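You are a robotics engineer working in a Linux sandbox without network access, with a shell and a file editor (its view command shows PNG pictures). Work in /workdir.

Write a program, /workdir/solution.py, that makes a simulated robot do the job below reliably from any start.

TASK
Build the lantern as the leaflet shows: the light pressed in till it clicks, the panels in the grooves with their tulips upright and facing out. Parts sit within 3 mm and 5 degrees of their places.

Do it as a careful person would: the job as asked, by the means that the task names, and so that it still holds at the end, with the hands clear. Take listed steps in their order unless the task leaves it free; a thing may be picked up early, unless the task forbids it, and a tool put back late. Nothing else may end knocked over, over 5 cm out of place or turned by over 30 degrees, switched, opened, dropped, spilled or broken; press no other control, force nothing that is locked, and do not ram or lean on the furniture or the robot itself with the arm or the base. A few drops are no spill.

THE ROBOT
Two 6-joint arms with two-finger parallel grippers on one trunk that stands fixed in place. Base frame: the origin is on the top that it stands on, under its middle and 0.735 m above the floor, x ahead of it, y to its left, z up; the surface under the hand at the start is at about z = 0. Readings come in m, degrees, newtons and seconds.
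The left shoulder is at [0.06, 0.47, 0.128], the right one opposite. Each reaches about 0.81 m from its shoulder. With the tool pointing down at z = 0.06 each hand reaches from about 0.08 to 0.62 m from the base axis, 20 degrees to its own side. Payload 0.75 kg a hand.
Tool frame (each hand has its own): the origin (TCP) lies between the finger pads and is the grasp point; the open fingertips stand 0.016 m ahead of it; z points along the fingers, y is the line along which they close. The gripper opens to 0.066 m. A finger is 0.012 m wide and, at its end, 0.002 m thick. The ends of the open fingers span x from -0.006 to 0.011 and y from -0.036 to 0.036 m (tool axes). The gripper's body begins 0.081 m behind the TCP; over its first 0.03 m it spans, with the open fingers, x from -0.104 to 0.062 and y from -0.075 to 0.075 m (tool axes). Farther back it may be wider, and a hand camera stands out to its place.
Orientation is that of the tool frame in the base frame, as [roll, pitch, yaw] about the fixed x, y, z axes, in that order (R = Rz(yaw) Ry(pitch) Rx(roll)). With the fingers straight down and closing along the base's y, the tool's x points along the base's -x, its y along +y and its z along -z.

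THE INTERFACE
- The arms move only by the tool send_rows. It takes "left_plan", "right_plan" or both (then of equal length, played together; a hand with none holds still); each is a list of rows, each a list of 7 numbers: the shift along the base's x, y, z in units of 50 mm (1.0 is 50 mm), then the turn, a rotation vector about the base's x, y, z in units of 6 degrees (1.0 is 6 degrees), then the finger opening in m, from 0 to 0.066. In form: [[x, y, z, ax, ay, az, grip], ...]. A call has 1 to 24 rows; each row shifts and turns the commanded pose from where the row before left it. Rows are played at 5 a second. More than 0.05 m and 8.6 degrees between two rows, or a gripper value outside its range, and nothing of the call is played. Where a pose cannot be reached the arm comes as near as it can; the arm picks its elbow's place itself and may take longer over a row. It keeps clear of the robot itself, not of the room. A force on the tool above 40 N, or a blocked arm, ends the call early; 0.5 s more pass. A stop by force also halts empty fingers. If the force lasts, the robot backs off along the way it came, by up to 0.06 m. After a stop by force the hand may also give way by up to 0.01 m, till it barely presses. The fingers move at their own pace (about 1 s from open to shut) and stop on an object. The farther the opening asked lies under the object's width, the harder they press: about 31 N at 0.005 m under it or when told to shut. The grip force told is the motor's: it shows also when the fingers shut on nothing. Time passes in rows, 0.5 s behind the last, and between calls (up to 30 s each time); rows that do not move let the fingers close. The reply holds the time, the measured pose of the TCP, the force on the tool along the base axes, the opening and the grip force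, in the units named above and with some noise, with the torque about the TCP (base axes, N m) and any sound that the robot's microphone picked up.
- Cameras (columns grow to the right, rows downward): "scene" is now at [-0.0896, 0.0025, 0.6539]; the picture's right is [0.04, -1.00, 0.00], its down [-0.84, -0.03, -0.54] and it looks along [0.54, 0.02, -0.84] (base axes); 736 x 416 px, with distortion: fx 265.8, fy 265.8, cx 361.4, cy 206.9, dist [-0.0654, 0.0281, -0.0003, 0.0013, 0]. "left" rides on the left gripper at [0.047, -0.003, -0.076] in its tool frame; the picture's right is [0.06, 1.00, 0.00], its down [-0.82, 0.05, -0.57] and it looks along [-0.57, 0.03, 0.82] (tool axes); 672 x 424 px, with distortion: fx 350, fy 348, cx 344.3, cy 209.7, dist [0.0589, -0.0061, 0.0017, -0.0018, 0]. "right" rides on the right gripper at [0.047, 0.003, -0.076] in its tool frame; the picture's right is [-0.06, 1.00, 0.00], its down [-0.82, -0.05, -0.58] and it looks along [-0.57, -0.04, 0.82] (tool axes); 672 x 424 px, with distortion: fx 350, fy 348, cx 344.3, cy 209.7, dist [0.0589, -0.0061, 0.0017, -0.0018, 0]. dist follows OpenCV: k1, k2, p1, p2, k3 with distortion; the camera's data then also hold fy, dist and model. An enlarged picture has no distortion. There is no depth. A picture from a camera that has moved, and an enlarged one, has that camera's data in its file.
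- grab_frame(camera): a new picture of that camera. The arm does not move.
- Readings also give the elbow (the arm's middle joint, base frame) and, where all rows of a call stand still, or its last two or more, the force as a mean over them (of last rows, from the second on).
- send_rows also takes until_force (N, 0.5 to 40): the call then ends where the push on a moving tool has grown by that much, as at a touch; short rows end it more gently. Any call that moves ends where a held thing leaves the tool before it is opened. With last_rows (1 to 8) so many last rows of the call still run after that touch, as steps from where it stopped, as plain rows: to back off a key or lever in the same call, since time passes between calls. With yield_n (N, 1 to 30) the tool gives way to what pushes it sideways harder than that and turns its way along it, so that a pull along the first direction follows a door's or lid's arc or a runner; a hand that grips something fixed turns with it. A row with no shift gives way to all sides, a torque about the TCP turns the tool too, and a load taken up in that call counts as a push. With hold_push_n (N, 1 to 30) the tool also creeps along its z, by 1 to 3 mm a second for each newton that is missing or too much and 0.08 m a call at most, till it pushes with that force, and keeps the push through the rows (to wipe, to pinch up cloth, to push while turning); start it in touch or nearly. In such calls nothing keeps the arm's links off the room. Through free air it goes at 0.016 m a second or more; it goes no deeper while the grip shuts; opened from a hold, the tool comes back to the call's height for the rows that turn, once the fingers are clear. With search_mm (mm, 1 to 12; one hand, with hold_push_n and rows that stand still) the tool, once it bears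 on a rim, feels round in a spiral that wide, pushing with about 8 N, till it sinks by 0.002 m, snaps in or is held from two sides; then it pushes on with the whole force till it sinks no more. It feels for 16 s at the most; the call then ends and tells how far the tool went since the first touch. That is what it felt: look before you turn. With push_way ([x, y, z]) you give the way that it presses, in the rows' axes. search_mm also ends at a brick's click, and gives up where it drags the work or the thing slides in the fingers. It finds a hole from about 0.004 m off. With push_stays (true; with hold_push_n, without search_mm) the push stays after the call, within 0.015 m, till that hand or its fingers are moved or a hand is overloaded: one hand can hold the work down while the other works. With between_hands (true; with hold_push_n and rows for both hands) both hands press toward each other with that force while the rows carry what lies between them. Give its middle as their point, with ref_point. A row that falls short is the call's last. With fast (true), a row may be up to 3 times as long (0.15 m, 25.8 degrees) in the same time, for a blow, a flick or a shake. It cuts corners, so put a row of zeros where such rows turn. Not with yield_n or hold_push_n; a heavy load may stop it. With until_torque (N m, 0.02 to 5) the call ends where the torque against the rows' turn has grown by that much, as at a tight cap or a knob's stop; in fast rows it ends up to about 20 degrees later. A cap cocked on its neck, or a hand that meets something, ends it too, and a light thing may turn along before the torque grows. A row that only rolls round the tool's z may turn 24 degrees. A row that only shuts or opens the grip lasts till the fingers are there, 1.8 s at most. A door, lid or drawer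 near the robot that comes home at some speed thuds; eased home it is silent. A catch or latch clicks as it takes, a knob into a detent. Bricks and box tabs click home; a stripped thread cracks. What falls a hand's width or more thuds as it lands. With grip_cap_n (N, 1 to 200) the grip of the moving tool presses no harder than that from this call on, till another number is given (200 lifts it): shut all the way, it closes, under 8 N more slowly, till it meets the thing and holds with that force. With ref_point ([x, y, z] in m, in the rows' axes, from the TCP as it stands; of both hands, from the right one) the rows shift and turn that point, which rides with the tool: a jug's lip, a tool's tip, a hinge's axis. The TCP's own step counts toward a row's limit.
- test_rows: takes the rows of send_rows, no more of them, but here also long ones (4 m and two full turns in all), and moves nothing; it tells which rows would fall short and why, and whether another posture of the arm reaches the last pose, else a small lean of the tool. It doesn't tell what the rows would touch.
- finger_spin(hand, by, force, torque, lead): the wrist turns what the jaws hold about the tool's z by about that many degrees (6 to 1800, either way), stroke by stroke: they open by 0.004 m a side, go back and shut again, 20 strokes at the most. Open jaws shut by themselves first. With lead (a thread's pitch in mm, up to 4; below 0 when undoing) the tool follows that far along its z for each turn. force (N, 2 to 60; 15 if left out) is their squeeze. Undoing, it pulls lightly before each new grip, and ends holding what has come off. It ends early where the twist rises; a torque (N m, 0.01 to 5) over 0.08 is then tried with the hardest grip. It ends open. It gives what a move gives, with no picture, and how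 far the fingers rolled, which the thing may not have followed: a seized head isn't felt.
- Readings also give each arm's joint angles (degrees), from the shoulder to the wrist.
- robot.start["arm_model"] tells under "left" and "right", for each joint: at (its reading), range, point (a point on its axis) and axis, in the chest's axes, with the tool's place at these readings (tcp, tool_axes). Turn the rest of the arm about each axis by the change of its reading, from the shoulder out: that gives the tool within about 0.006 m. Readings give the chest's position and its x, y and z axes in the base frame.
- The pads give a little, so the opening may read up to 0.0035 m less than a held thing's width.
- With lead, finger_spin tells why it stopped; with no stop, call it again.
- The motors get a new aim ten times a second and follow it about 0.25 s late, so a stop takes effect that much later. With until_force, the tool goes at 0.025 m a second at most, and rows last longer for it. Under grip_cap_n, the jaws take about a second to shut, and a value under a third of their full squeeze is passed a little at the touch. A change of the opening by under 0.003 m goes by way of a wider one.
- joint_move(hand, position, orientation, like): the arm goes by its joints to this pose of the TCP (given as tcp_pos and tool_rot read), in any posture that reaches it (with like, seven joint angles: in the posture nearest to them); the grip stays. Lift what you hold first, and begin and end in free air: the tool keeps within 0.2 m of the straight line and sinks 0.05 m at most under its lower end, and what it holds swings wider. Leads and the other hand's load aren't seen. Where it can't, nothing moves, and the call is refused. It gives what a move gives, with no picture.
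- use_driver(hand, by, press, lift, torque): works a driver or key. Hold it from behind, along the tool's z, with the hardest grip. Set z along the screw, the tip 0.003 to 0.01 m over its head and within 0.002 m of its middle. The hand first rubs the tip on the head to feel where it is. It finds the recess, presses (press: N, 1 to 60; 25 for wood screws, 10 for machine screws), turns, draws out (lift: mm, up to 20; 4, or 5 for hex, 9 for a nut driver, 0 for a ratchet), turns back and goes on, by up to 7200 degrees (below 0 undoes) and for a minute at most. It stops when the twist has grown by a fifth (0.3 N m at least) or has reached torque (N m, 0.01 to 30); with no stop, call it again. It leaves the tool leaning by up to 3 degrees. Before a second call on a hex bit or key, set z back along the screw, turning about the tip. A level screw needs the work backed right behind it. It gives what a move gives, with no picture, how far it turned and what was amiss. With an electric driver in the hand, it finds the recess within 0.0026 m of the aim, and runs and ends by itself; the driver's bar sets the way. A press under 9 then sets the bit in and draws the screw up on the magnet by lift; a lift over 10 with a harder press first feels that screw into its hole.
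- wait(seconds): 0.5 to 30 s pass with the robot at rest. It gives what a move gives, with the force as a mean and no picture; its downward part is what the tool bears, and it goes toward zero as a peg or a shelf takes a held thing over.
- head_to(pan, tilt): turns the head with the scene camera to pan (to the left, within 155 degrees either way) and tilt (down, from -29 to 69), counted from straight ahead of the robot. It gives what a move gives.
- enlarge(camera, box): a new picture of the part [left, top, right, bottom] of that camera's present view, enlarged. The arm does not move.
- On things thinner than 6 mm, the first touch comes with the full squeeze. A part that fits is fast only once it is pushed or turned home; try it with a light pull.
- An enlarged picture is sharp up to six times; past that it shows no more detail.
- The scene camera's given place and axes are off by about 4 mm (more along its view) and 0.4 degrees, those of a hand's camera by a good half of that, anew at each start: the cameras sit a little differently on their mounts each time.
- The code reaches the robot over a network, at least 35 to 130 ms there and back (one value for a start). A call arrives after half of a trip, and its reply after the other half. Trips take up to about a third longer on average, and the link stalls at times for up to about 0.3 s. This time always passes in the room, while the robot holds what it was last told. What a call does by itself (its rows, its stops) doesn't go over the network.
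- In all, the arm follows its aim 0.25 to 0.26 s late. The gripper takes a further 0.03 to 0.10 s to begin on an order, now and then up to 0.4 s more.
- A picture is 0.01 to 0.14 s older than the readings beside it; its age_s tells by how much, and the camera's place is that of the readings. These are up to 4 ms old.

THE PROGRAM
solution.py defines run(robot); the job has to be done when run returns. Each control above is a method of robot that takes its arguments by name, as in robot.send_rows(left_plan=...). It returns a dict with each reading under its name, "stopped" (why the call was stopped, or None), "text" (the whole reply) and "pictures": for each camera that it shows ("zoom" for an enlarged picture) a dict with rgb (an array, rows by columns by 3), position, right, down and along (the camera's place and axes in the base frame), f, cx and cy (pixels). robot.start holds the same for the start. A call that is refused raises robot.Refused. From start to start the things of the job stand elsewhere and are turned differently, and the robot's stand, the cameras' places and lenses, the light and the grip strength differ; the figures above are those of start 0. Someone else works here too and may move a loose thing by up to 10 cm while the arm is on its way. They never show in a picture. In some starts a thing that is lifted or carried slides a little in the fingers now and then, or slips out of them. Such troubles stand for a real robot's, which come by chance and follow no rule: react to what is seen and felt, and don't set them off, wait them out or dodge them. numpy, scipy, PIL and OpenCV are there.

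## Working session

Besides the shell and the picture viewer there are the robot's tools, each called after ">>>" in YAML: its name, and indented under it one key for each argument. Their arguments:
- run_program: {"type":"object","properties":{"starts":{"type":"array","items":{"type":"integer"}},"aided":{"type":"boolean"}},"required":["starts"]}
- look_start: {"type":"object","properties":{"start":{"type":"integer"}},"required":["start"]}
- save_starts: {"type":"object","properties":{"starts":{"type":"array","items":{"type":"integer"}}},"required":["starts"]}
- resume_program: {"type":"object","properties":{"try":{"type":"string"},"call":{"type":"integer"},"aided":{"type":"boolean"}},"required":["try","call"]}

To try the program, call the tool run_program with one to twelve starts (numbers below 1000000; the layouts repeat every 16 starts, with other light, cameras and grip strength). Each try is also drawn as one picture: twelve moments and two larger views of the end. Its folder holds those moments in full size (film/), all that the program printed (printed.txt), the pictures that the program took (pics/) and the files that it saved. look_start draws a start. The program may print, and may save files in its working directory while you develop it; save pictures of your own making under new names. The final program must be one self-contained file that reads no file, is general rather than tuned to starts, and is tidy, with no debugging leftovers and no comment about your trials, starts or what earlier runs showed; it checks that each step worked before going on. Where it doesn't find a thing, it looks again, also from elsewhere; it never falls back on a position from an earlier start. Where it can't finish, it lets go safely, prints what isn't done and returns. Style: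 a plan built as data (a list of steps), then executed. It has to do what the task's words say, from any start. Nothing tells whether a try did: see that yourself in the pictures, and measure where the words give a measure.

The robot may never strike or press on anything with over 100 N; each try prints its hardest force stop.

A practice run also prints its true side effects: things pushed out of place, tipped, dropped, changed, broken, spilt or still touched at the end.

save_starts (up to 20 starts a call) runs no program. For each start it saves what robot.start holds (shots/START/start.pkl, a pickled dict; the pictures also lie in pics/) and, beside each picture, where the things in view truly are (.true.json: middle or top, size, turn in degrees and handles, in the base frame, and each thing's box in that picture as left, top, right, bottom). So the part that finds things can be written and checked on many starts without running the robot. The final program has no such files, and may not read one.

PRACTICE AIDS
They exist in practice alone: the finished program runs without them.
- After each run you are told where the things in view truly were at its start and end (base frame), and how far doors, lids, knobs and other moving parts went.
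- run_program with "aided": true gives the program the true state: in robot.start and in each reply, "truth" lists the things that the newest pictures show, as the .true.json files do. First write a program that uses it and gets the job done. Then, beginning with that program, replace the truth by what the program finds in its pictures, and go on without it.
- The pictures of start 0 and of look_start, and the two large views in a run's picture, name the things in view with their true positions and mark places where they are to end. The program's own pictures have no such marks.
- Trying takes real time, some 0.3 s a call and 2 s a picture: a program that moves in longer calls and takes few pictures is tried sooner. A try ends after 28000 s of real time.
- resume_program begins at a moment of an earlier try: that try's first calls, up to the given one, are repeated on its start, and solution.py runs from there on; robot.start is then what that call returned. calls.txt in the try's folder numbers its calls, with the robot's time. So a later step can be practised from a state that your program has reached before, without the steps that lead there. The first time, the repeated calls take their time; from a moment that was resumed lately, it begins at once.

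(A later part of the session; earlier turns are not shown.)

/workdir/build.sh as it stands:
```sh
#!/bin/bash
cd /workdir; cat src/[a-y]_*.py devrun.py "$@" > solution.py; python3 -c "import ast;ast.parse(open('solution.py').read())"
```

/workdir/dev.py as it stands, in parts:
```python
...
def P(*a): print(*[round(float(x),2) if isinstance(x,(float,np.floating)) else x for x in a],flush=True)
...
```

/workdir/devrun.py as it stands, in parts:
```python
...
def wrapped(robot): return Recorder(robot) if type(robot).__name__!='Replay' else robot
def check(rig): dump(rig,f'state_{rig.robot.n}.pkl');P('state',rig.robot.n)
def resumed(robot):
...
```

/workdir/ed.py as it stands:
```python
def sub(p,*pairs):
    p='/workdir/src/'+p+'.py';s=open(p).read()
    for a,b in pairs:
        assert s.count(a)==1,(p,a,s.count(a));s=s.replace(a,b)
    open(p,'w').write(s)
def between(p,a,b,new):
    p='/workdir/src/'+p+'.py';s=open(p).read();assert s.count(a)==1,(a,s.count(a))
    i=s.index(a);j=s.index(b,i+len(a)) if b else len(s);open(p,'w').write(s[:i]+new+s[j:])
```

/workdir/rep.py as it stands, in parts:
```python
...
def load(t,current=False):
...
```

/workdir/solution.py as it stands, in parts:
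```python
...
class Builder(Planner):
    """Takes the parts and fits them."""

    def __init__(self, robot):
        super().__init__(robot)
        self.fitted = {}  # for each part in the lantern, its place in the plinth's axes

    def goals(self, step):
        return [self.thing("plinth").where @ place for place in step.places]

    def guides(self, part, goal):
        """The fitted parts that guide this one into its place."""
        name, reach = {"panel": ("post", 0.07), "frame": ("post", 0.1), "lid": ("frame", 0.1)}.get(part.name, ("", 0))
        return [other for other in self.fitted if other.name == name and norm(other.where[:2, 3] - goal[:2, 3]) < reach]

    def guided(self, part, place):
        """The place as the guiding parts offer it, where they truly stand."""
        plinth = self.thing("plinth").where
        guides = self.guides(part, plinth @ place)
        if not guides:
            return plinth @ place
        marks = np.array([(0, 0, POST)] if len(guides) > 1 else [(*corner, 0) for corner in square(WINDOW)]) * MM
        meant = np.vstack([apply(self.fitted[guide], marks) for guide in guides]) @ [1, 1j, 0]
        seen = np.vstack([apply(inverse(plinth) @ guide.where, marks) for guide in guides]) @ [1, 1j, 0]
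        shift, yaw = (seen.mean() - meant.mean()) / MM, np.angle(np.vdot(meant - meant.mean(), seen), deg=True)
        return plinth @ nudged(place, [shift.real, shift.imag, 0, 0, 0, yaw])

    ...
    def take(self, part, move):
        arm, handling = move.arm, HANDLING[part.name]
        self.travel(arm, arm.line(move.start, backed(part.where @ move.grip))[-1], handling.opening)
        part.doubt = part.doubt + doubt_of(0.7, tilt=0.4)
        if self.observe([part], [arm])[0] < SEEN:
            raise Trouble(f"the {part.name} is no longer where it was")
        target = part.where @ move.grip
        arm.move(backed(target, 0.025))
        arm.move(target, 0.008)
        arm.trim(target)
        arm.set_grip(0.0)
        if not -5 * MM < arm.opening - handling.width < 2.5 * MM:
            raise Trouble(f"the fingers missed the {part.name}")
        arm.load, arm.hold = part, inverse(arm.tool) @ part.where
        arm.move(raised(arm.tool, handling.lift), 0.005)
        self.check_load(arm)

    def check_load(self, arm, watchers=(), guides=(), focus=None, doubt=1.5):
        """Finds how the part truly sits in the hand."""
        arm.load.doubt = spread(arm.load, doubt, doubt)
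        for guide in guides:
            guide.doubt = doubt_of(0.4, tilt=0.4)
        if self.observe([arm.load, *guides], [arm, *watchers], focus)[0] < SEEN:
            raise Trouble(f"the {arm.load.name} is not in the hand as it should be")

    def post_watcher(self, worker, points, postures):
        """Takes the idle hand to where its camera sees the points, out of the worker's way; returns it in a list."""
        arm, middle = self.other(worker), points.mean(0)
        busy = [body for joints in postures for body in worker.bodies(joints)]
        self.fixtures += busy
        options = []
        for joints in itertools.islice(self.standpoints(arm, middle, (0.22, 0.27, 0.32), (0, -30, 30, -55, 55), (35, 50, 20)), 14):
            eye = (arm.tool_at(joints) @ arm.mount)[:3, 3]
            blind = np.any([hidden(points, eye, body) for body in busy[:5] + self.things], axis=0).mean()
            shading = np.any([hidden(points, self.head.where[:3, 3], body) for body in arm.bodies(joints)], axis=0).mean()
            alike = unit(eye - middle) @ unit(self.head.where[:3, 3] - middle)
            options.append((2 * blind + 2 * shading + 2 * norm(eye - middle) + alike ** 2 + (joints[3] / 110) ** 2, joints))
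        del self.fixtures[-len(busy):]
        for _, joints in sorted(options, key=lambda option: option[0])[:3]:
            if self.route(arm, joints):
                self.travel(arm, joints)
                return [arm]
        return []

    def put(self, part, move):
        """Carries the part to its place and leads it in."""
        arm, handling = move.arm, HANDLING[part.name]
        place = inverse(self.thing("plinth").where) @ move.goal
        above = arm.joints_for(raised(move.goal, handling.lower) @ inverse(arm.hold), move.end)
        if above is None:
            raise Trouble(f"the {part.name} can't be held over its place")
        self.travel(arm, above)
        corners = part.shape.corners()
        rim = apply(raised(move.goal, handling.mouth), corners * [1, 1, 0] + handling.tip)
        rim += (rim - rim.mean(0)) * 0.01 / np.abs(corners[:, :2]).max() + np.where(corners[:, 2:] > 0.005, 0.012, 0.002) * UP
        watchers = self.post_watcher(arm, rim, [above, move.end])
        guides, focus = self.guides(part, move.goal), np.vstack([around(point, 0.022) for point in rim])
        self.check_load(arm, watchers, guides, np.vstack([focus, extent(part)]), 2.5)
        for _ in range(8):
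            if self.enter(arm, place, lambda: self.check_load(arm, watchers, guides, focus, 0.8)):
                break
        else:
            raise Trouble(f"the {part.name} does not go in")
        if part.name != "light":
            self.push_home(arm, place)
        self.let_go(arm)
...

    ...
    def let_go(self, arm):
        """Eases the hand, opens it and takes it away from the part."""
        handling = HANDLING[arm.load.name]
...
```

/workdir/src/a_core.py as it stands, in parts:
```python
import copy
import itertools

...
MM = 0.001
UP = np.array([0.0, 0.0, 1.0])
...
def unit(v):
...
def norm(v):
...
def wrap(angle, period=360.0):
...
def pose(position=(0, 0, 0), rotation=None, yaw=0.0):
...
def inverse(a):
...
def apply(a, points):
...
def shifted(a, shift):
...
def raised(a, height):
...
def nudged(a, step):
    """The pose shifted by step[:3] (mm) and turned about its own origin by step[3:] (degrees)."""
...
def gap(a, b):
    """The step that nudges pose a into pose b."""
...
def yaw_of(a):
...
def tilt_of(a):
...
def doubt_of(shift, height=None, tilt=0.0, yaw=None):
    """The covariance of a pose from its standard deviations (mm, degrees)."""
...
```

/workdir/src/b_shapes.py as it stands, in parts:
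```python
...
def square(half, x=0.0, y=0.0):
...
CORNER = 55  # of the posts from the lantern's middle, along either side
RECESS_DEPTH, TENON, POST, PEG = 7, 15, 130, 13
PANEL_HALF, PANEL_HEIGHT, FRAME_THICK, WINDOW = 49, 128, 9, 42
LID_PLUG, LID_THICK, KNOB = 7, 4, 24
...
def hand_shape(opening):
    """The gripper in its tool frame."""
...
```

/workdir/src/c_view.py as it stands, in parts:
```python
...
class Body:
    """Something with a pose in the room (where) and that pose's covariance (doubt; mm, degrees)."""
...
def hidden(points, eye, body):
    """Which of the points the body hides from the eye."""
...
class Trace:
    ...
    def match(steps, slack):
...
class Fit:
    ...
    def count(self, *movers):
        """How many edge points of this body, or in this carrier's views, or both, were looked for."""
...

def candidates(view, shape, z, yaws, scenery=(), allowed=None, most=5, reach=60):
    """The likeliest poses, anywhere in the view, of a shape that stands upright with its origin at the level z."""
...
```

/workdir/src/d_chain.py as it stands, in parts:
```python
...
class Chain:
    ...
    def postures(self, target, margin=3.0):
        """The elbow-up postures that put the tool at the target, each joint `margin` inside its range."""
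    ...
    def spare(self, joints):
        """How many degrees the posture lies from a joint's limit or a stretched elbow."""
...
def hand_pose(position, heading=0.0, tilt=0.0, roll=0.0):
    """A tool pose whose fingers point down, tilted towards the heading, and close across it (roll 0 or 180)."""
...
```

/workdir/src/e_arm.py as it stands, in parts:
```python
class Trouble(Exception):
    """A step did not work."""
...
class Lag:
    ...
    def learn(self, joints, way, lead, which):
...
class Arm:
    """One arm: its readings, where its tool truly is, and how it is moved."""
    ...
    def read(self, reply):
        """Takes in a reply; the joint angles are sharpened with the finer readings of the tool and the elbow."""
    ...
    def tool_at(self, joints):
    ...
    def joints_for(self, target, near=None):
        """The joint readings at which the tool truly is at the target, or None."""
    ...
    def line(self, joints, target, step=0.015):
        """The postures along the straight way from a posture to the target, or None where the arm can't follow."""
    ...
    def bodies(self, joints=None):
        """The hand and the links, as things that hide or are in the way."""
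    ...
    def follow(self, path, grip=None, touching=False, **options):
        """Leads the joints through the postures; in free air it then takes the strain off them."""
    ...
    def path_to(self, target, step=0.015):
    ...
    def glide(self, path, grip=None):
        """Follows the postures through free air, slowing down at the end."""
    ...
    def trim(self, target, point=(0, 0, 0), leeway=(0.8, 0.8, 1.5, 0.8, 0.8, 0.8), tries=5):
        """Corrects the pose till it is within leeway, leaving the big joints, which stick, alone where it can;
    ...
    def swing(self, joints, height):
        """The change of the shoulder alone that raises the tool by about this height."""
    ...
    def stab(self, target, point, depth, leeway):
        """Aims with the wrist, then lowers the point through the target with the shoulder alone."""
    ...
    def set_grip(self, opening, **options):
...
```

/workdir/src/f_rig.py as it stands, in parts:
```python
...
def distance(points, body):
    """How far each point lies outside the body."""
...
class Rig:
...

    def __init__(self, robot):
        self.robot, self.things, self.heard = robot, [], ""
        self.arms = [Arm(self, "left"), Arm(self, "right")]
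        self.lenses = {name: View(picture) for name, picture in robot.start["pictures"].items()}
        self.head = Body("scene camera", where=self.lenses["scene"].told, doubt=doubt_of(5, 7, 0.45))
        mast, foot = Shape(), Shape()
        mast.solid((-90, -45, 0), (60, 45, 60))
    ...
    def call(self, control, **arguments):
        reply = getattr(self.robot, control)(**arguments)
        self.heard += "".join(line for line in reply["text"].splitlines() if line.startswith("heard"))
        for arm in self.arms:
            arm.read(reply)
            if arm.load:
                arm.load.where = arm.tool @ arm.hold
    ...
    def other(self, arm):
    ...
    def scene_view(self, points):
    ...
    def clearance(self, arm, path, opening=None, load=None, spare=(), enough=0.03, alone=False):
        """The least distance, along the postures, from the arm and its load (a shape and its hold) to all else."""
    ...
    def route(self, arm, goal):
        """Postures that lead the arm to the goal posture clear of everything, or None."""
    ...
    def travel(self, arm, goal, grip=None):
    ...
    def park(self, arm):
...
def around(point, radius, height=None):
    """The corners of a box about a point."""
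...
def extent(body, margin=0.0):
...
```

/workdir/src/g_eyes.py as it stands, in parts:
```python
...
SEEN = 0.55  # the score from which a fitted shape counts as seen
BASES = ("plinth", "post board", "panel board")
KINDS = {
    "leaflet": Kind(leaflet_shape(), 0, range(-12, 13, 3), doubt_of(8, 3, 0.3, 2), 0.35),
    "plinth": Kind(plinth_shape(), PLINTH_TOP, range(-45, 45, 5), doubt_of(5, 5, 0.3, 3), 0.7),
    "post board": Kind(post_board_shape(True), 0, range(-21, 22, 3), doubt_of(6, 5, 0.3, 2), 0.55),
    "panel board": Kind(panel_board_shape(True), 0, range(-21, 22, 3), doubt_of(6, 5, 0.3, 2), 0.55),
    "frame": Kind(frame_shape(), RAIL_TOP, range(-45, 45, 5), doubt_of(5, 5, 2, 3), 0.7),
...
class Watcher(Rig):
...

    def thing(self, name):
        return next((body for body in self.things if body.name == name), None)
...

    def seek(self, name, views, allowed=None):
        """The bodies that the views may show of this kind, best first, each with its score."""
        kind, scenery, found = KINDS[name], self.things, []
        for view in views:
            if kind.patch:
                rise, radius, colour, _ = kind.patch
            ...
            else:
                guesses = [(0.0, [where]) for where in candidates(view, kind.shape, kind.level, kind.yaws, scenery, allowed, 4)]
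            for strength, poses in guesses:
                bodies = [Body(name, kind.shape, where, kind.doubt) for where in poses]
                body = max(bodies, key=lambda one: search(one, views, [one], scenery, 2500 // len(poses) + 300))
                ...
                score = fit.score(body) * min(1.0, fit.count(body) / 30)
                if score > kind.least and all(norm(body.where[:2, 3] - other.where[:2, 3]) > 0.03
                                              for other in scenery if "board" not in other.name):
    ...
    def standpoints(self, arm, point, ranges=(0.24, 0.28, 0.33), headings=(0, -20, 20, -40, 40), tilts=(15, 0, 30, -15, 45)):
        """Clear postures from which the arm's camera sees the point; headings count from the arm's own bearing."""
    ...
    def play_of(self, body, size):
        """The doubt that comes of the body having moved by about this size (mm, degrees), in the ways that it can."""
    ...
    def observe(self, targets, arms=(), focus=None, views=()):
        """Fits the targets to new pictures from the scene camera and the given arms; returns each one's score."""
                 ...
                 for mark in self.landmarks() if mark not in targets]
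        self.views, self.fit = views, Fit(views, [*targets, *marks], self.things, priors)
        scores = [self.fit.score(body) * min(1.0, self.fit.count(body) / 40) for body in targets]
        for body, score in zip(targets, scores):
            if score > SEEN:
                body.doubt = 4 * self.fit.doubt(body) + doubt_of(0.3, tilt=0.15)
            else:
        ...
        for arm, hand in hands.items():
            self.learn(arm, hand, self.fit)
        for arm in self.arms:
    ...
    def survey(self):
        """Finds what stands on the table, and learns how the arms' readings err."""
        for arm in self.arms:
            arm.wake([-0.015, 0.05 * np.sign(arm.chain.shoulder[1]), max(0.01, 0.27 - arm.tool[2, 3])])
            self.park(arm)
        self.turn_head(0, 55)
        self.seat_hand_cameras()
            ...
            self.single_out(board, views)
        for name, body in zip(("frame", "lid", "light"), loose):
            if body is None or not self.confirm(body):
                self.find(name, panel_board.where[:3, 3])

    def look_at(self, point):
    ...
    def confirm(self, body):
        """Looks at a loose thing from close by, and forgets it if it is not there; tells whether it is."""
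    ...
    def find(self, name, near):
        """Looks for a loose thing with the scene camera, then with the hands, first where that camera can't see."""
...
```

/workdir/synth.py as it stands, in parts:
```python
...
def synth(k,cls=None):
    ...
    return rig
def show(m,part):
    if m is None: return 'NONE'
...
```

```bash
cd /workdir && cat > src/h_plan.py <<'E'

# ---------------------------------------------------------------- choosing grips
class Handling:
    """How a kind of part is handled (mm): its grips, each a cost and a tool pose in the part's axes; its width in
    the fingers; their opening on the way in and out; the height of the end that goes in first (tip); and the
    leeway with which that end has to be aimed (mm, degrees)."""

    def __init__(self, grips, width, opening, tip, leeway):
        self.grips, self.width, self.opening, self.tip, self.leeway = grips, width * MM, opening * MM, UP * tip * MM, leeway

    def fills(self, opening):
        """Whether shut fingers that stand this far apart have such a part between them."""
        return max(0.8 * MM, self.width - 5 * MM) < opening < self.width + 2.5 * MM


def grip_at(point, heading, tilt, roll, depth=0.0):
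    """The tool pose that has the point (mm) between the middles of the pads, depth (mm) nearer the tips than the TCP."""
    return hand_pose(np.array(point) * MM, heading, tilt, roll) @ pose(np.array([-3, 0, -depth]) * MM)


ROUND, QUARTERS, ROLLS = range(0, 360, 15), (0, 90, 180, 270), (0, 180)
HANDLING = {
    "light": Handling([(tilt / 15, grip_at((0, 0, 13), heading, tilt, roll, 12))
                       for heading in ROUND for tilt in (0, 10, 20, 30, 42) for roll in ROLLS[:1 + (tilt > 0)]],
                      50, 66, 0, (0.7, 0.7, 2, 1, 1, 3)),
    "post": Handling([(abs(tilt - 50) / 15 + (height - 70) / 25, grip_at((0, 0, height), heading, tilt, roll, 5))
                      for heading in QUARTERS for tilt in (30, 40, 45, 50, 55, 60) for height in (70, 85, 100, 115)
                      for roll in ROLLS], 20, 40, -TENON, (0.7, 0.7, 2, 0.8, 0.8, 1)),
    "panel": Handling([(tilt / 25 + abs(along) / 40, grip_at((0, along * np.sign(heading), PANEL_HEIGHT - 14), heading, tilt, roll, 6))
                       for heading in (90, -90) for tilt in (0, 10, 20, 30, 35, 40, 45, 50) for along in (0, 12, 22)
                       for roll in ROLLS], 3, 22, 0, (0.7, 0.7, 2, 0.7, 0.7, 0.4)),
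    "frame": Handling([(tilt / 30, pose(yaw=side) @ grip_at((0, (WINDOW + 70) / 2, FRAME_THICK / 2), heading, tilt, roll, 6))
                       for side in QUARTERS for heading in (0, 180) for tilt in (0, 10, 20, 30, 40, 50) for roll in ROLLS],
                      70 - WINDOW, 44, 0, (0.7, 0.7, 2, 0.6, 0.6, 0.4)),
    "lid": Handling([(tilt / 20, grip_at((0, 0, LID_THICK + 17), heading, tilt, roll, 8))
                     for heading in ROUND for tilt, roll in ((0, 0), (15, 0), (15, 180), (30, 0), (45, 0))],
                    21, 42, -LID_PLUG, (0.7, 0.7, 2, 1, 1, 0.6)),
}
OVER = 0.022  # how far a part is held over the mouth of its seat
BACK = 0.04  # how far the open hand comes in, and leaves, along its fingers


class Seat:
    """A place for a part: the poses, in the axes of a base, that all make it, and how deep the part sinks into it."""

    def __init__(self, base, places, depth):
        self.base, self.places, self.depth = base, places, depth


class Move:
    """One way to take a part from its origin to a seat: the arm, its grip, and the postures at both ends."""

    def __init__(self, cost, part, origin, seat, arm, grip, start, end):
        self.cost, self.part, self.origin, self.seat = cost, part, origin, seat
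        self.arm, self.grip, self.start, self.end = arm, grip, start, end


def backed(tool, far=BACK):
    return tool @ pose((0, 0, -far))


def lift_from(depth):
    return max(0.028, depth + 0.016)


class Planner(Watcher):
    """Finds grips with which an arm can take a part and put it down without touching anything else."""

    @staticmethod
    def posture(arm, tool, rise, margin=4):
        """The posture for a tool pose and its strain, if the arm can also hold that pose raised by `rise`."""
        ends = [arm.joints_for(where, np.array([0, 0, 90, 0, 60, 0])) if arm.chain.postures(where, 0) else None
                for where in (tool, raised(tool, rise))]
        if any(joints is None or arm.chain.spare(joints) < margin or joints[4] < 8 + margin for joints in ends):
            return None, np.inf
        return ends[0], max(8 / max(arm.chain.spare(q), 1) + (18 / q[4]) ** 2 + (q[3] / 90) ** 2 + (q[5] / 150) ** 2
                            for q in ends)

    def room(self, arm, part, joints, rise):
        """The clearance of a hand that comes in open to the posture, and of the shut hand above it."""
        handling, tool = HANDLING[part.name], arm.tool_at(joints)
        inward, upward = arm.line(joints, backed(tool)), arm.line(joints, raised(tool, rise))
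        if inward is None or upward is None:
            return -1.0
        return min(self.clearance(arm, [joints, *inward], handling.opening, spare=[part], enough=0.012, alone=True),
                   self.clearance(arm, upward, handling.width, spare=[part], enough=0.012, alone=True))

    def sunk(self, part):
        """How far the part has to rise to be free of all that it stands in."""
        skin = apply(part.where, part.shape.skin())
        others = [body for body in self.things if body is not part and distance(skin, body).min() < 0.03]
        return next((rise for rise in np.arange(0, 0.15, 0.002)
                     if all(distance(skin + UP * (rise + 0.006), body).min() > 0.005 for body in others)), 0.15)

    def moves(self, part, seat):
        """The ways to take the part from where it is to the seat, cheapest first."""
        handling, options = HANDLING[part.name], []
        origin = Seat(Body("table", where=pose()), [part.where], self.sunk(part))
        lift, lower = lift_from(origin.depth), seat.depth + OVER
        body = Body(part.name, part.shape, pose())
        skin = hand_shape(handling.opening).skin()
        for arm, (cost, grip) in itertools.product(self.arms, handling.grips):
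            start, strain = self.posture(arm, part.where @ grip, lift)
            if start is not None and distance(apply(grip, skin[skin[:, 2] < -0.06]), body).min() > 0.008:
                for place in seat.places:
                    end, more = self.posture(arm, seat.base.where @ place @ grip, lower)
                    if end is not None:
                        options.append(Move(cost + 0.5 * strain + more, part, origin, seat, arm, grip, start, end))
        rooms, ready = {}, []
        for move in sorted(options, key=lambda option: option.cost):
            while ready and ready[0].cost < move.cost:
                yield ready.pop(0)
            if id(move.start) not in rooms:
                rooms[id(move.start)] = self.room(move.arm, part, move.start, lift)
            room = rooms[id(move.start)]
            if room > 1.5 * MM:
                room = min(room, self.room(move.arm, part, move.end, lower))
            if room > 1.5 * MM:
                move.cost += (0.012 / room - 1) * 0.9
                ready = sorted(ready + [move], key=lambda option: option.cost)
        yield from ready

E
cat > src/i_work.py <<'E'

# ---------------------------------------------------------------- handling the parts
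class Spot:
    """A place in the lantern (mm, degrees): a position that is then turned about the middle to its side, how deep
    the part sinks into it, and the turns of the part that all fit."""

    def __init__(self, position, depth, side=0, turns=(0,)):
        self.places = [pose(yaw=side) @ pose(np.array(position) * MM, yaw=yaw) for yaw in turns]
        self.depth = depth * MM


class Builder(Planner):
    """Takes the parts and fits them."""

    def __init__(self, robot):
        super().__init__(robot)
        self.fitted = {}  # for each part in the lantern, its place in the plinth's axes
        self.move = None  # the move that is under way

    def seat(self, spot):
        return Seat(self.thing("plinth"), spot.places, spot.depth)

    def loose(self, name):
        return [body for body in self.things if body.name == name and body not in self.fitted]

    @staticmethod
    def sits(part, seat):
        """The place of the seat in which the part was last seen, or None."""
        for place in seat.places:
            off = gap(seat.base.where @ place, part.where)
            if norm(off[:3]) < 2.7 and norm(off[3:5] if part.name == "light" else off[3:]) < 4.5:
                return place
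        return None

    def guides(self, part, goal):
        """The fitted parts that guide this one into its place."""
        name, reach = {"panel": ("post", 0.07), "frame": ("post", 0.1), "lid": ("frame", 0.02)}.get(part.name, ("", 0))
        return [other for other in self.fitted if other.name == name and norm(other.where[:2, 3] - goal[:2, 3]) < reach]

    def guided(self, part, base, place):
        """The place as the guiding parts offer it, where they truly stand."""
        guides = self.guides(part, base.where @ place)
        if not guides:
            return base.where @ place
        plinth = self.thing("plinth").where
        marks = np.array([(0, 0, POST)] if len(guides) > 1 else [(*corner, 0) for corner in square(WINDOW)]) * MM
        meant = np.vstack([apply(plinth @ self.fitted[guide], marks) for guide in guides]) @ [1, 1j, 0]
        seen = np.vstack([apply(guide.where, marks) for guide in guides]) @ [1, 1j, 0]
        shift, yaw = (seen.mean() - meant.mean()) / MM, np.angle(np.vdot(meant - meant.mean(), seen), deg=True)
        return nudged(base.where @ place, [shift.real, shift.imag, 0, 0, 0, yaw])

    def choose(self, name, spot, via):
        """The best move of a loose part to the spot or, where that is out of easy reach, to the spot `via`."""
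        def best(seat):
            options = [next(self.moves(part, seat), None) for part in self.loose(name)]
            return min(filter(None, options), key=lambda option: option.cost, default=None)

        move = best(self.seat(spot))
        if via and (move is None or move.cost > 6) and all(self.sits(part, self.seat(via)) is None for part in self.loose(name)):
            move = best(self.seat(via)) or move
        if move is None:
            raise Trouble(f"no arm can bring a {name} to its place")
        return move

    def take(self, move):
        """Grips the part and lifts it clear."""
        arm, part, handling = move.arm, move.part, HANDLING[move.part.name]
        P('take',part.name,move.arm.side,move.cost,move.start.round(),move.end.round())
        self.move, before = move, part.where
        self.park(self.other(arm))
        self.travel(arm, arm.line(move.start, backed(arm.tool_at(move.start)))[-1], handling.opening)
        part.doubt = part.doubt + self.play_of(part, 0.7)
        if self.observe([part], [arm])[0] < SEEN or norm(gap(before, part.where)) > 8:
            raise Trouble(f"the {part.name} is no longer where it was")
        target = part.where @ move.grip
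        arm.move(backed(target, 0.025))
        arm.move(target, 0.008)
        if arm.trim(target) > 4 * MM:
            raise Trouble(f"the hand does not get round the {part.name}")
        arm.set_grip(0.0)
        if not handling.fills(arm.opening):
            raise Trouble(f"the fingers missed the {part.name}")
        arm.load, arm.hold = part, inverse(arm.tool) @ part.where
        arm.move(raised(arm.tool, lift_from(move.origin.depth)), 0.005)
        self.check_load(arm)

    def check_load(self, arm, watchers=(), guides=(), focus=None, play=1.5):
        """Finds how the part truly sits in the hand."""
        arm.load.doubt = self.play_of(arm.load, play)
        for guide in guides:
            guide.doubt = doubt_of(0.4, tilt=0.4)
        if not HANDLING[arm.load.name].fills(arm.opening) or self.observe([arm.load, *guides], [arm, *watchers], focus)[0] < SEEN:
            raise Trouble(f"the {arm.load.name} is not in the hand as it should be")

    def post_watcher(self, worker, points, postures):
        """Takes the idle hand to where its camera sees the points, out of the worker's way; returns it in a list."""
        arm, middle = self.other(worker), points.mean(0)
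        busy = [body for joints in postures for body in worker.bodies(joints)]
        self.fixtures += busy
        options = []
        for joints in itertools.islice(self.standpoints(arm, middle, (0.22, 0.27, 0.32), (0, -30, 30, -55, 55), (35, 50, 20)), 14):
            eye = (arm.tool_at(joints) @ arm.mount)[:3, 3]
            blind = np.any([hidden(points, eye, body) for body in busy[:5] + self.things], axis=0).mean()
            shading = np.any([hidden(points, self.head.where[:3, 3], body) for body in arm.bodies(joints)], axis=0).mean()
            alike = unit(eye - middle) @ unit(self.head.where[:3, 3] - middle)
            options.append((2 * blind + 2 * shading + 2 * norm(eye - middle) + alike ** 2 + (joints[3] / 110) ** 2, joints))
        del self.fixtures[-len(busy):]
        for _, joints in sorted(options, key=lambda option: option[0])[:3]:
            if self.route(arm, joints):
                self.travel(arm, joints)
                return [arm]
        return []

    def reachable(self, arm, seat):
        """The place of the seat that the arm best reaches with the part as it holds it, and its posture there."""
        options = []
        for place in seat.places:
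            joints, strain = self.posture(arm, seat.base.where @ place @ inverse(arm.hold), seat.depth + OVER, 0)
            if joints is not None:
                options.append((strain + 0.01 * norm(joints - self.move.end), place, joints))
        return next(((place, joints) for _, place, joints in sorted(options, key=lambda option: option[0])
                     if self.room(arm, arm.load, joints, seat.depth + OVER) > -1 * MM), (None, None))

    def put(self, arm, seats):
        """Carries the part to the first of the seats that the arm reaches, leads it in and lets go."""
        part, handling = arm.load, HANDLING[arm.load.name]
        for seat in seats:
            place, end = self.reachable(arm, seat)
            if place is not None:
                break
        else:
            raise Trouble(f"the {part.name} can't be held over its place")
        goal = seat.base.where @ place
        self.travel(arm, arm.line(end, raised(arm.tool_at(end), seat.depth + OVER))[-1])
        corners = part.shape.corners()
        rim = apply(raised(goal, seat.depth), corners * [1, 1, 0] + handling.tip)
        rim += (rim - rim.mean(0)) * 0.01 / np.abs(corners[:, :2]).max() + np.where(corners[:, 2:] > 0.005, 0.012, 0.002) * UP
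        watchers = self.post_watcher(arm, rim, [arm.joints, end])
        guides, focus = self.guides(part, goal), np.vstack([around(point, 0.022) for point in rim])
        if not self.track(self.thing("plinth")):
            raise Trouble("the plinth is no longer where it was")
        self.check_load(arm, watchers, guides, np.vstack([focus, extent(part)]), 2.5)
        self.enter(arm, seat, place, lambda: self.check_load(arm, watchers, guides, focus, 0.8))
        self.push_home(arm, seat, place)
        self.let_go(arm)
        part.where, part.doubt = seat.base.where @ place, self.play_of(part, 0.5) + doubt_of(0, 2)
        if self.observe([part], [arm, *watchers])[0] < SEEN:
            self.lose(part)
            raise Trouble(f"the {part.name} does not sit in its place")
        P('  DONE',gap(seat.base.where@place,part.where).round(1),self.heard)

    @staticmethod
    def heights(part, goal):
        """How high the corners of the part's tip are over their places."""
        corners = part.shape.corners() * [1, 1, 0] + HANDLING[part.name].tip
        return (apply(part.where, corners) - apply(goal, corners))[:, 2]

    def enter(self, arm, seat, place, look):
        """Gets the tip of the held part into the seat's mouth, lifting it off and aiming anew after each miss."""
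        part, handling, bias = arm.load, HANDLING[arm.load.name], np.zeros(3)

        def mouth():
            return raised(self.guided(part, seat.base, place), seat.depth)

        for _ in range(8):
            landing = arm.path_to(shifted(mouth(), -bias) @ inverse(arm.hold))[-1]
            hover = arm.tool_at(landing + arm.swing(landing, (PEG + 3 if part.name == "panel" else 6) * MM))
            arm.move(hover, 0.006)
            arm.trim(hover, apply(arm.hold, handling.tip), handling.leeway)
            held = apply(arm.hold, handling.tip)
            look()
            if norm(apply(arm.hold, handling.tip) - held) > 2.5 * MM:
                continue
            arm.stab(shifted(mouth(), -bias) @ inverse(arm.hold), apply(arm.hold, handling.tip), 7 * MM,
                     np.multiply(handling.leeway, [0.3, 0.3, 0.3, 1, 1, 1]))
            look()
            miss = apply(part.where, handling.tip) - apply(mouth(), handling.tip)
            P('  stab',gap(mouth()@pose(handling.tip),part.where@pose(handling.tip)).round(1),arm.force)
            if self.heights(part, mouth()).max() < -2 * MM or (seat.depth < 3 * MM and (
                    miss[2] < 1.3 * MM - seat.depth or norm(miss * [1, 1, 0.5]) < 0.7 * MM)):
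                return
            bias = np.clip(bias + 0.5 * miss * [1, 1, 0], -2 * MM, 2 * MM)
        raise Trouble(f"the {part.name} does not go in")

    def push_home(self, arm, seat, place):
        """Leads the held part down till it is home or sinks no more."""
        part, stalls = arm.load, 0
        height = self.heights(part, seat.base.where @ place).mean()
        while height > 1.5 * MM and stalls < 2 and seat.depth > 3 * MM:
            aimed = max(height - 0.025, -0.001 - 0.005 * stalls)
            arm.follow(arm.path_to(raised(self.guided(part, seat.base, place), aimed) @ inverse(arm.hold), 0.004), touching=True)
            P('  push',aimed/MM,gap(self.guided(part,seat.base,place),part.where).round(1),arm.force)
            before, height = height, self.heights(part, seat.base.where @ place).mean()
            stalls += before - height < 1 * MM
        if height > 8 * MM:
            raise Trouble(f"the {part.name} has jammed")

    @staticmethod
    def let_go(arm):
        """Eases the hand, opens it and takes it away from the part."""
        handling = HANDLING[arm.load.name]
        arm.follow([arm.joints], touching=True)
        arm.load = None
        arm.set_grip(handling.opening)
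        arm.move(backed(arm.tool), 0.008)

    def withdraw(self, arm):
        """Takes a hand, with what it still holds, out of whatever it is close to."""
        part = arm.load
        if part and not HANDLING[part.name].fills(arm.opening):
            arm.load = None
            self.lose(part)
        if arm.load:
            path = arm.line(arm.joints, raised(arm.tool, self.sunk(part) + 0.012), 0.005)
        else:
            if arm.grip == 0:
                arm.set_grip(min(Arm.OPEN, max(arm.opening + 0.012, HANDLING[self.move.part.name].opening)))
            path = self.clearance(arm, [arm.joints]) < 0.012 and arm.line(arm.joints, backed(arm.tool), 0.008)
        if path:
            arm.glide(path)

    def recover(self):
        """Gets the hands clear after a mishap, and finds out where the things are now."""
        for arm in self.arms:
            self.withdraw(arm)
        for arm in sorted(self.arms, key=lambda one: one.load is not None):
            self.park(arm)
        if self.surveyed:
            self.review([part for name in HANDLING for part in self.loose(name) if all(part is not arm.load for arm in self.arms)])

    # the kinds of step
    def fit(self, name, spot, via=None):
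        """Brings a part of this kind to the spot."""
        for _ in range(4):
            if self.move and self.move.arm.load:
                self.check_load(self.move.arm, play=3.0)
            else:
                for part in self.loose(name):
                    place = self.sits(part, self.seat(spot))
                    if place is not None:
                        self.fitted[part] = place
                        return
                self.take(self.choose(name, spot, via))
            self.put(self.move.arm, [self.move.seat, self.move.origin])
        raise Trouble(f"the {name} does not stay in its place")

    def press(self, name, spot):
        """Presses on the middle of a part that lies over the spot till it clicks in."""
        part, seat = self.thing(name), self.seat(spot)
        if not self.track(seat.base):
            raise Trouble("the plinth is no longer where it was")
        top = apply(part.where, UP * LIGHT_HEIGHT * MM)
        options = [(arm, grip_at(top / MM, heading, tilt, 0, 16), tilt / 10)
                   for arm in self.arms for heading in ROUND for tilt in (0, 15, 30)]
        arm, tool, _ = min(options, key=lambda option: self.posture(option[0], option[1], 0.03)[1] + option[2])
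        above = self.posture(arm, raised(tool, 0.02), 0)[0]
        if above is None:
            raise Trouble(f"no arm reaches the {name}")
        self.park(self.other(arm))
        self.travel(arm, above, 0.008)
        arm.move(raised(tool, 0.008))
        arm.trim(raised(tool, 0.008))
        for depth in range(8, 44, 4):
            if "snap" in self.heard or arm.force[2] > 34:
                break
            arm.follow(arm.path_to(raised(tool, -depth * MM), 0.004 if depth == 8 else 0.1), touching=True)
            P('  press',depth,gap(tool,arm.tool).round(1),arm.force,self.heard)
        arm.move(raised(tool, 0.03))
        arm.set_grip(Arm.OPEN)
        part.where, part.doubt = seat.base.where @ seat.places[0], self.play_of(part, 0.5) + doubt_of(0, 3)
        if self.observe([part], [arm])[0] < SEEN or self.sits(part, seat) is None or "snap" not in self.heard:
            raise Trouble(f"the {name} has not clicked in")
        P('  DONE',gap(seat.base.where@seat.places[0],part.where).round(1),self.heard)
        self.fitted[part] = seat.places[0]

    def inspect(self):
        """Takes the hands away and checks that the parts that can be seen from outside still sit in their places."""
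        for arm in self.arms:
            self.park(arm)
        plinth = self.thing("plinth")
        if not self.track(plinth):
            raise Trouble("the plinth is no longer where it was")
        for part in self.fitted:
            part.doubt = self.play_of(part, 0.4)
        for part, score in zip(self.fitted, self.observe(list(self.fitted))):
            if self.match.count(part) > 80 and (score < SEEN or self.sits(part, Seat(plinth, [self.fitted[part]], 0)) is None):
                raise Trouble(f"a {part.name} is out of its place")

    def give_up(self):
        """Puts back what is still held, and takes the hands away."""
        for arm in self.arms:
            with contextlib.suppress(Trouble):
                self.withdraw(arm)
                if arm.load:
                    self.put(arm, [self.move.origin])
            with contextlib.suppress(Trouble):
                if arm.load:
                    self.set_down(arm)
                self.park(arm)

    def set_down(self, arm):
        """Lowers the held part straight down till something bears it, and lets go."""
        for _ in range(30):
            before = arm.tool
            arm.follow(arm.path_to(raised(before, -0.012), 0.004), touching=True)
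            if before[2, 3] - arm.tool[2, 3] < 0.004:
                break
        self.let_go(arm)

E
cat > src/y_main.py <<'E'

# ---------------------------------------------------------------- the job
def plan():
    """The leaflet's steps, each a title, an action and its arguments. Posts and panels begin with the place that is
    farthest from their rack; the left panel may change hands in the near grooves."""
    posts = {where: Spot((-CORNER, -CORNER, 0), TENON, side)
             for where, side in (("far right", 90), ("near right", 0), ("far left", 180), ("near left", 270))}
    panels = {where: Spot((-CORNER, 0, 0), POST, side) for where, side in (("left", 270), ("far", 180), ("near", 0), ("right", 90))}
    return [("find the parts", Builder.survey),
            ("lay the light in its recess", Builder.fit, "light", Spot((0, 0, -CATCH_DEPTH), CATCH_DEPTH, turns=ROUND)),
            ("press the light in", Builder.press, "light", Spot((0, 0, -RECESS_DEPTH), RECESS_DEPTH)),
            *[(f"stand the {where} post", Builder.fit, "post", spot) for where, spot in posts.items()],
            *[(f"slide in the {where} panel", Builder.fit, "panel", spot, panels["near"] if where == "left" else None)
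              for where, spot in panels.items()],
            ("set the frame on the pegs", Builder.fit, "frame", Spot((0, 0, POST), PEG, turns=QUARTERS)),
            ("put the lid on", Builder.fit, "lid", Spot((0, 0, POST + FRAME_THICK), LID_PLUG, turns=QUARTERS)),
            ("check the lantern", Builder.inspect)]


def carry_out(builder, title, action, *arguments):
    """Does one step, trying again after a mishap; tells whether it is done."""
    for attempt in range(6):
        try:
            if attempt:
                builder.recover()
            action(builder, *arguments)
            return True
        except Trouble as trouble:
            print(f"{title}: {trouble}")
            P('TROUBLE',builder.robot.n,title,trouble)
    return False


def run(robot):
    builder, steps = Builder(robot), plan()
    while steps and carry_out(builder, *steps[0]):
        steps.pop(0)
    if steps:
        builder.give_up()
        print("Not done:", "; ".join(step[0] for step in steps))
    else:
        print("The lantern is built.")
E
cat > e1.py <<'E'
def run(robot):
    if 'STATE' in globals(): rig=resumed(robot)
    else: rig=Builder(wrapped(robot));rig.k=0
    rec=Builder.recover
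    def recover(s): check(s);rec(s)
    Builder.recover=recover
    try:
        if globals().get('RECOVER'): rig.recover()
        for step in plan()[rig.k:globals().get('LAST')]:
            P('STEP',step[0])
            if not carry_out(rig,*step): P('GIVE UP');rig.give_up();return
            rig.k+=1;check(rig)
        P('ALL DONE')
    except Exception: P(traceback.format_exc()[-700:])
E
python3 - <<'E'
from ed import *
sub('a_core',("import copy\n","import contextlib\nimport copy\n"))
sub('b_shapes',("RECESS_DEPTH, TENON, POST, PEG = 7, 15, 130, 13","LIGHT_HEIGHT, CATCH_DEPTH, RECESS_DEPTH = 28, 2.5, 7.5\nTENON, POST, PEG = 15, 130, 13"))
sub('f_rig',("        reply = getattr(self.robot, control)(**arguments)\n","""        try:
            reply = getattr(self.robot, control)(**arguments)
        except self.robot.Refused as refusal:
            raise Trouble(f"the robot refused {control}: {refusal}") from refusal
"""))
sub('g_eyes',
("self.views, self.fit = views","self.views, self.match = views"),
("self.fit.score(body) * min(1.0, self.fit.count(body) / 40)","self.match.score(body) * min(1.0, self.match.count(body) / 40)"),
("4 * self.fit.doubt(body)","4 * self.match.doubt(body)"),
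("self.learn(arm, hand, self.fit)","self.learn(arm, hand, self.match)"),
('''    def thing(self, name):''','''    def __init__(self, robot):
        super().__init__(robot)
        self.views = self.match = None  # of the last observation
        self.surveyed, self.missing = False, []

    def thing(self, name):'''),
('''        """Finds what stands on the table, and learns how the arms' readings err."""
''','''        """Finds what stands on the table, and learns how the arms' readings err."""
        if self.surveyed:
            return
        self.things = []
'''),
('''        for name, body in zip(("frame", "lid", "light"), loose):
            if body is None or not self.confirm(body):
                self.find(name, panel_board.where[:3, 3])
''','''        self.surveyed = True
        for name, body, board in zip(("frame", "lid", "light"), loose, (post_board, panel_board, panel_board)):
            if body is None:
                self.missing.append(Body(name, where=board.where))
            elif name != "frame" and not self.confirm(body):
                self.missing.append(body)
        self.find_missing()

    def track(self, base):
        """Follows a base that may have been shifted a little, with all that stands on it; False if it is gone."""
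        before, doubt, riders = base.where, base.doubt, self.riders(base)
        found = self.observe([base])[0] > SEEN or self.match.count(base) < 40
        base.doubt = doubt
        if norm(gap(before, base.where)) < 1.2:
            base.where = before
        for rider in riders:
            rider.where = base.where @ inverse(before) @ rider.where
        return found

    def riders(self, base):
        """The things that stand on the base."""
        low, high = base.shape.corners()[[0, -1], :2]
        spots = {body: apply(inverse(base.where), body.where[:3, 3])[:2] for body in self.things
                 if body.name in HANDLING and all(body is not arm.load for arm in self.arms)}
        return [body for body, spot in spots.items() if (spot > low).all() and (spot < high).all()]

    def relocate(self, base):
        """Finds a base that has been moved far, and takes along what stood on it."""
        before, riders, things = base.where, self.riders(base), self.things
        self.things = [body for body in things if body is not base and body not in riders]
        found = self.seek(base.name, [self.scene_view(around(before[:3, 3], 0.25, 0.05))],
                          lambda spot, slack: norm(spot[:2] - before[:2, 3]) < 0.16 + slack, base.shape, 0.4)
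        self.things = things
        if not found:
            raise Trouble(f"the {base.name} is nowhere to be seen")
        where = found[0][1].where
        base.where = pose([*where[:2, 3], before[2, 3]], yaw=yaw_of(before) + wrap(yaw_of(where) - yaw_of(before), 90))
        for rider in riders:
            rider.where = base.where @ inverse(before) @ rider.where
        if not self.track(base):
            raise Trouble(f"the {base.name} is not clearly seen")

    def lose(self, body):
        self.things.remove(body)
        self.missing.append(body)

    def find_missing(self):
        while self.missing:
            self.find(self.missing[0].name, self.missing[0].where[:3, 3] * [1, 1, 0])
            self.missing.pop(0)

    def review(self, parts):
        """Checks that the bases and these parts are still where they were, and finds again those that are not."""
        for base in map(self.thing, BASES):
            if not self.track(base):
                self.relocate(base)
        for part in parts:
            before, doubt = part.where, part.doubt
            if self.observe([part])[0] > SEEN + 0.1 and norm(gap(before, part.where)) < 2:
                part.where, part.doubt = before, doubt
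            elif not self.confirm(part):
                self.missing.append(part)
        self.find_missing()
'''),
("def seek(self, name, views, allowed=None):","def seek(self, name, views, allowed=None, shape=None, least=None):"),
('''        kind, scenery, found = KINDS[name], self.things, []
''','''        kind, scenery, found = KINDS[name], self.things, []
        shape, least = shape or kind.shape, least or kind.least
'''),
("candidates(view, kind.shape,","candidates(view, shape,"),("Body(name, kind.shape, where, kind.doubt)","Body(name, shape, where, kind.doubt)"),("if score > kind.least and","if score > least and"),
)
E
sed -i 's/\[a-y\]_/[a-y]_/' build.sh; rm src/z_main.py
python3 - <<'E'
s=open('/workdir/synth.py').read()
i=s.index('def show')
s=s[:i]+'''def show(m):
    t=m.arm.tool_at(m.end);return '%s%.1f t%d'%(m.arm.side[0],m.cost,round(180-tilt_of(t)))
if __name__=='__main__':
  for k in map(int,sys.argv[1:]):
    rig=synth(k,Builder);o=[];t0=time.time()
    for st in plan():
        if st[1] is not Builder.fit: continue
        for _ in range(2):
            try: m=rig.choose(st[2],st[3],st[4] if len(st)>4 else None)
            except Trouble: o.append('NONE');break
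            m.part.where=m.arm.tool_at(m.end)@inverse(m.grip);o.append(st[2][:2]+' '+show(m))
            p=rig.sits(m.part,rig.seat(st[3]))
            if p is not None: rig.fitted[m.part]=p;break
    print(k,'|'.join(o),'%.0fs'%(time.time()-t0),flush=True)
'''
open('/workdir/synth.py','w').write(s)
E
(python3 synth.py 0 1 5 6 > o1.txt 2>&1 & python3 synth.py 8 12 14 15 > o2.txt 2>&1; wait); cat o1.txt o2.txt
```

```text
0 li r1.3 t0|po l1.9 t50|po l1.8 t45|po l1.7 t50|po l2.0 t40|pa r2.7 t30|pa r2.0 t20|pa r0.9 t0|pa r1.1 t0|fr l3.2 t20|li r0.6 t0 13s
1 li r3.4 t10|po l2.0 t50|po l2.0 t40|po l1.6 t45|po l2.4 t30|pa r1.1 t10|pa r5.9 t40|pa r1.9 t20|pa r1.1 t10|pa r1.2 t0|fr l1.5 t0|li r0.6 t0 20s
5 li r2.7 t10|po l1.9 t50|po l1.8 t45|po l1.7 t50|po l2.0 t40|pa r2.7 t30|pa r2.0 t20|pa r0.9 t0|pa r1.1 t0|fr l3.2 t20|li r0.6 t0 15s
6 li r1.6 t0|po l1.4 t50|po l2.0 t45|po l1.3 t50|po l1.3 t50|pa r2.1 t30|NONE|pa r3.7 t40|pa l1.6 t20|pa r2.9 t30|fr l1.4 t0|li r1.7 t15 16s
8 li r1.6 t0|po l1.4 t50|po l2.0 t45|po l1.3 t50|po l1.3 t50|pa r2.1 t30|NONE|pa r3.7 t40|pa l1.6 t20|pa r2.8 t30|fr l1.4 t0|li r1.7 t15 14s
12 li r1.4 t0|po l1.8 t50|po l2.0 t45|po r1.6 t50|po l1.8 t45|pa r5.2 t50|pa r2.6 t30|pa r1.5 t10|pa r1.8 t10|fr l1.7 t0|li r1.4 t15 16s
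14 li r1.4 t0|po l1.9 t50|po l1.8 t45|po l1.7 t50|po l2.0 t40|pa r2.7 t30|pa r2.0 t20|pa r0.9 t0|pa r1.1 t0|fr l3.2 t20|li r0.7 t0 13s
15 li r2.8 t10|po l1.4 t50|po l2.0 t45|po l1.3 t50|po l1.3 t50|pa r2.1 t30|NONE|pa r3.7 t40|pa l1.6 t20|pa r2.9 t30|fr l1.4 t0|li r1.8 t15 19s
```

```bash
cd /workdir && sed -i 's/panels\["near"\] if where/panels["far"] if where/; s/change hands in the near grooves/change hands in the far grooves/' src/y_main.py && (python3 synth.py 1 6 > o1.txt 2>&1 & python3 synth.py 12 15 > o2.txt 2>&1; wait); cat o1.txt o2.txt
```

```text
1 li r3.4 t10|po l2.0 t50|po l2.0 t40|po l1.6 t45|po l2.4 t30|pa r1.9 t20|pa l2.4 t30|pa r1.9 t20|pa r1.1 t10|pa r1.2 t0|fr l1.5 t0|li r0.6 t0 19s
6 li r1.6 t0|po l1.4 t50|po l2.0 t45|po l1.3 t50|po l1.3 t50|pa r3.7 t40|pa l2.3 t30|pa r3.7 t40|pa r2.1 t30|pa r3.5 t20|fr l1.4 t0|li r1.7 t15 16s
12 li r1.4 t0|po l1.8 t50|po l2.0 t45|po r1.6 t50|po l1.8 t45|pa r5.2 t50|pa r2.6 t30|pa r1.5 t10|pa r1.8 t10|fr l1.7 t0|li r1.4 t15 14s
15 li r2.8 t10|po l1.4 t50|po l2.0 t45|po l1.3 t50|po l1.3 t50|pa r3.7 t40|pa l2.3 t30|pa r3.7 t40|pa r2.1 t30|pa r3.3 t20|fr l1.4 t0|li r1.8 t15 16s
```

```bash
cd /workdir && ./build.sh e1.py && python3 -m pyflakes solution.py 2>&1 | head
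```

```text
python3.13: No module named pyflakes
```

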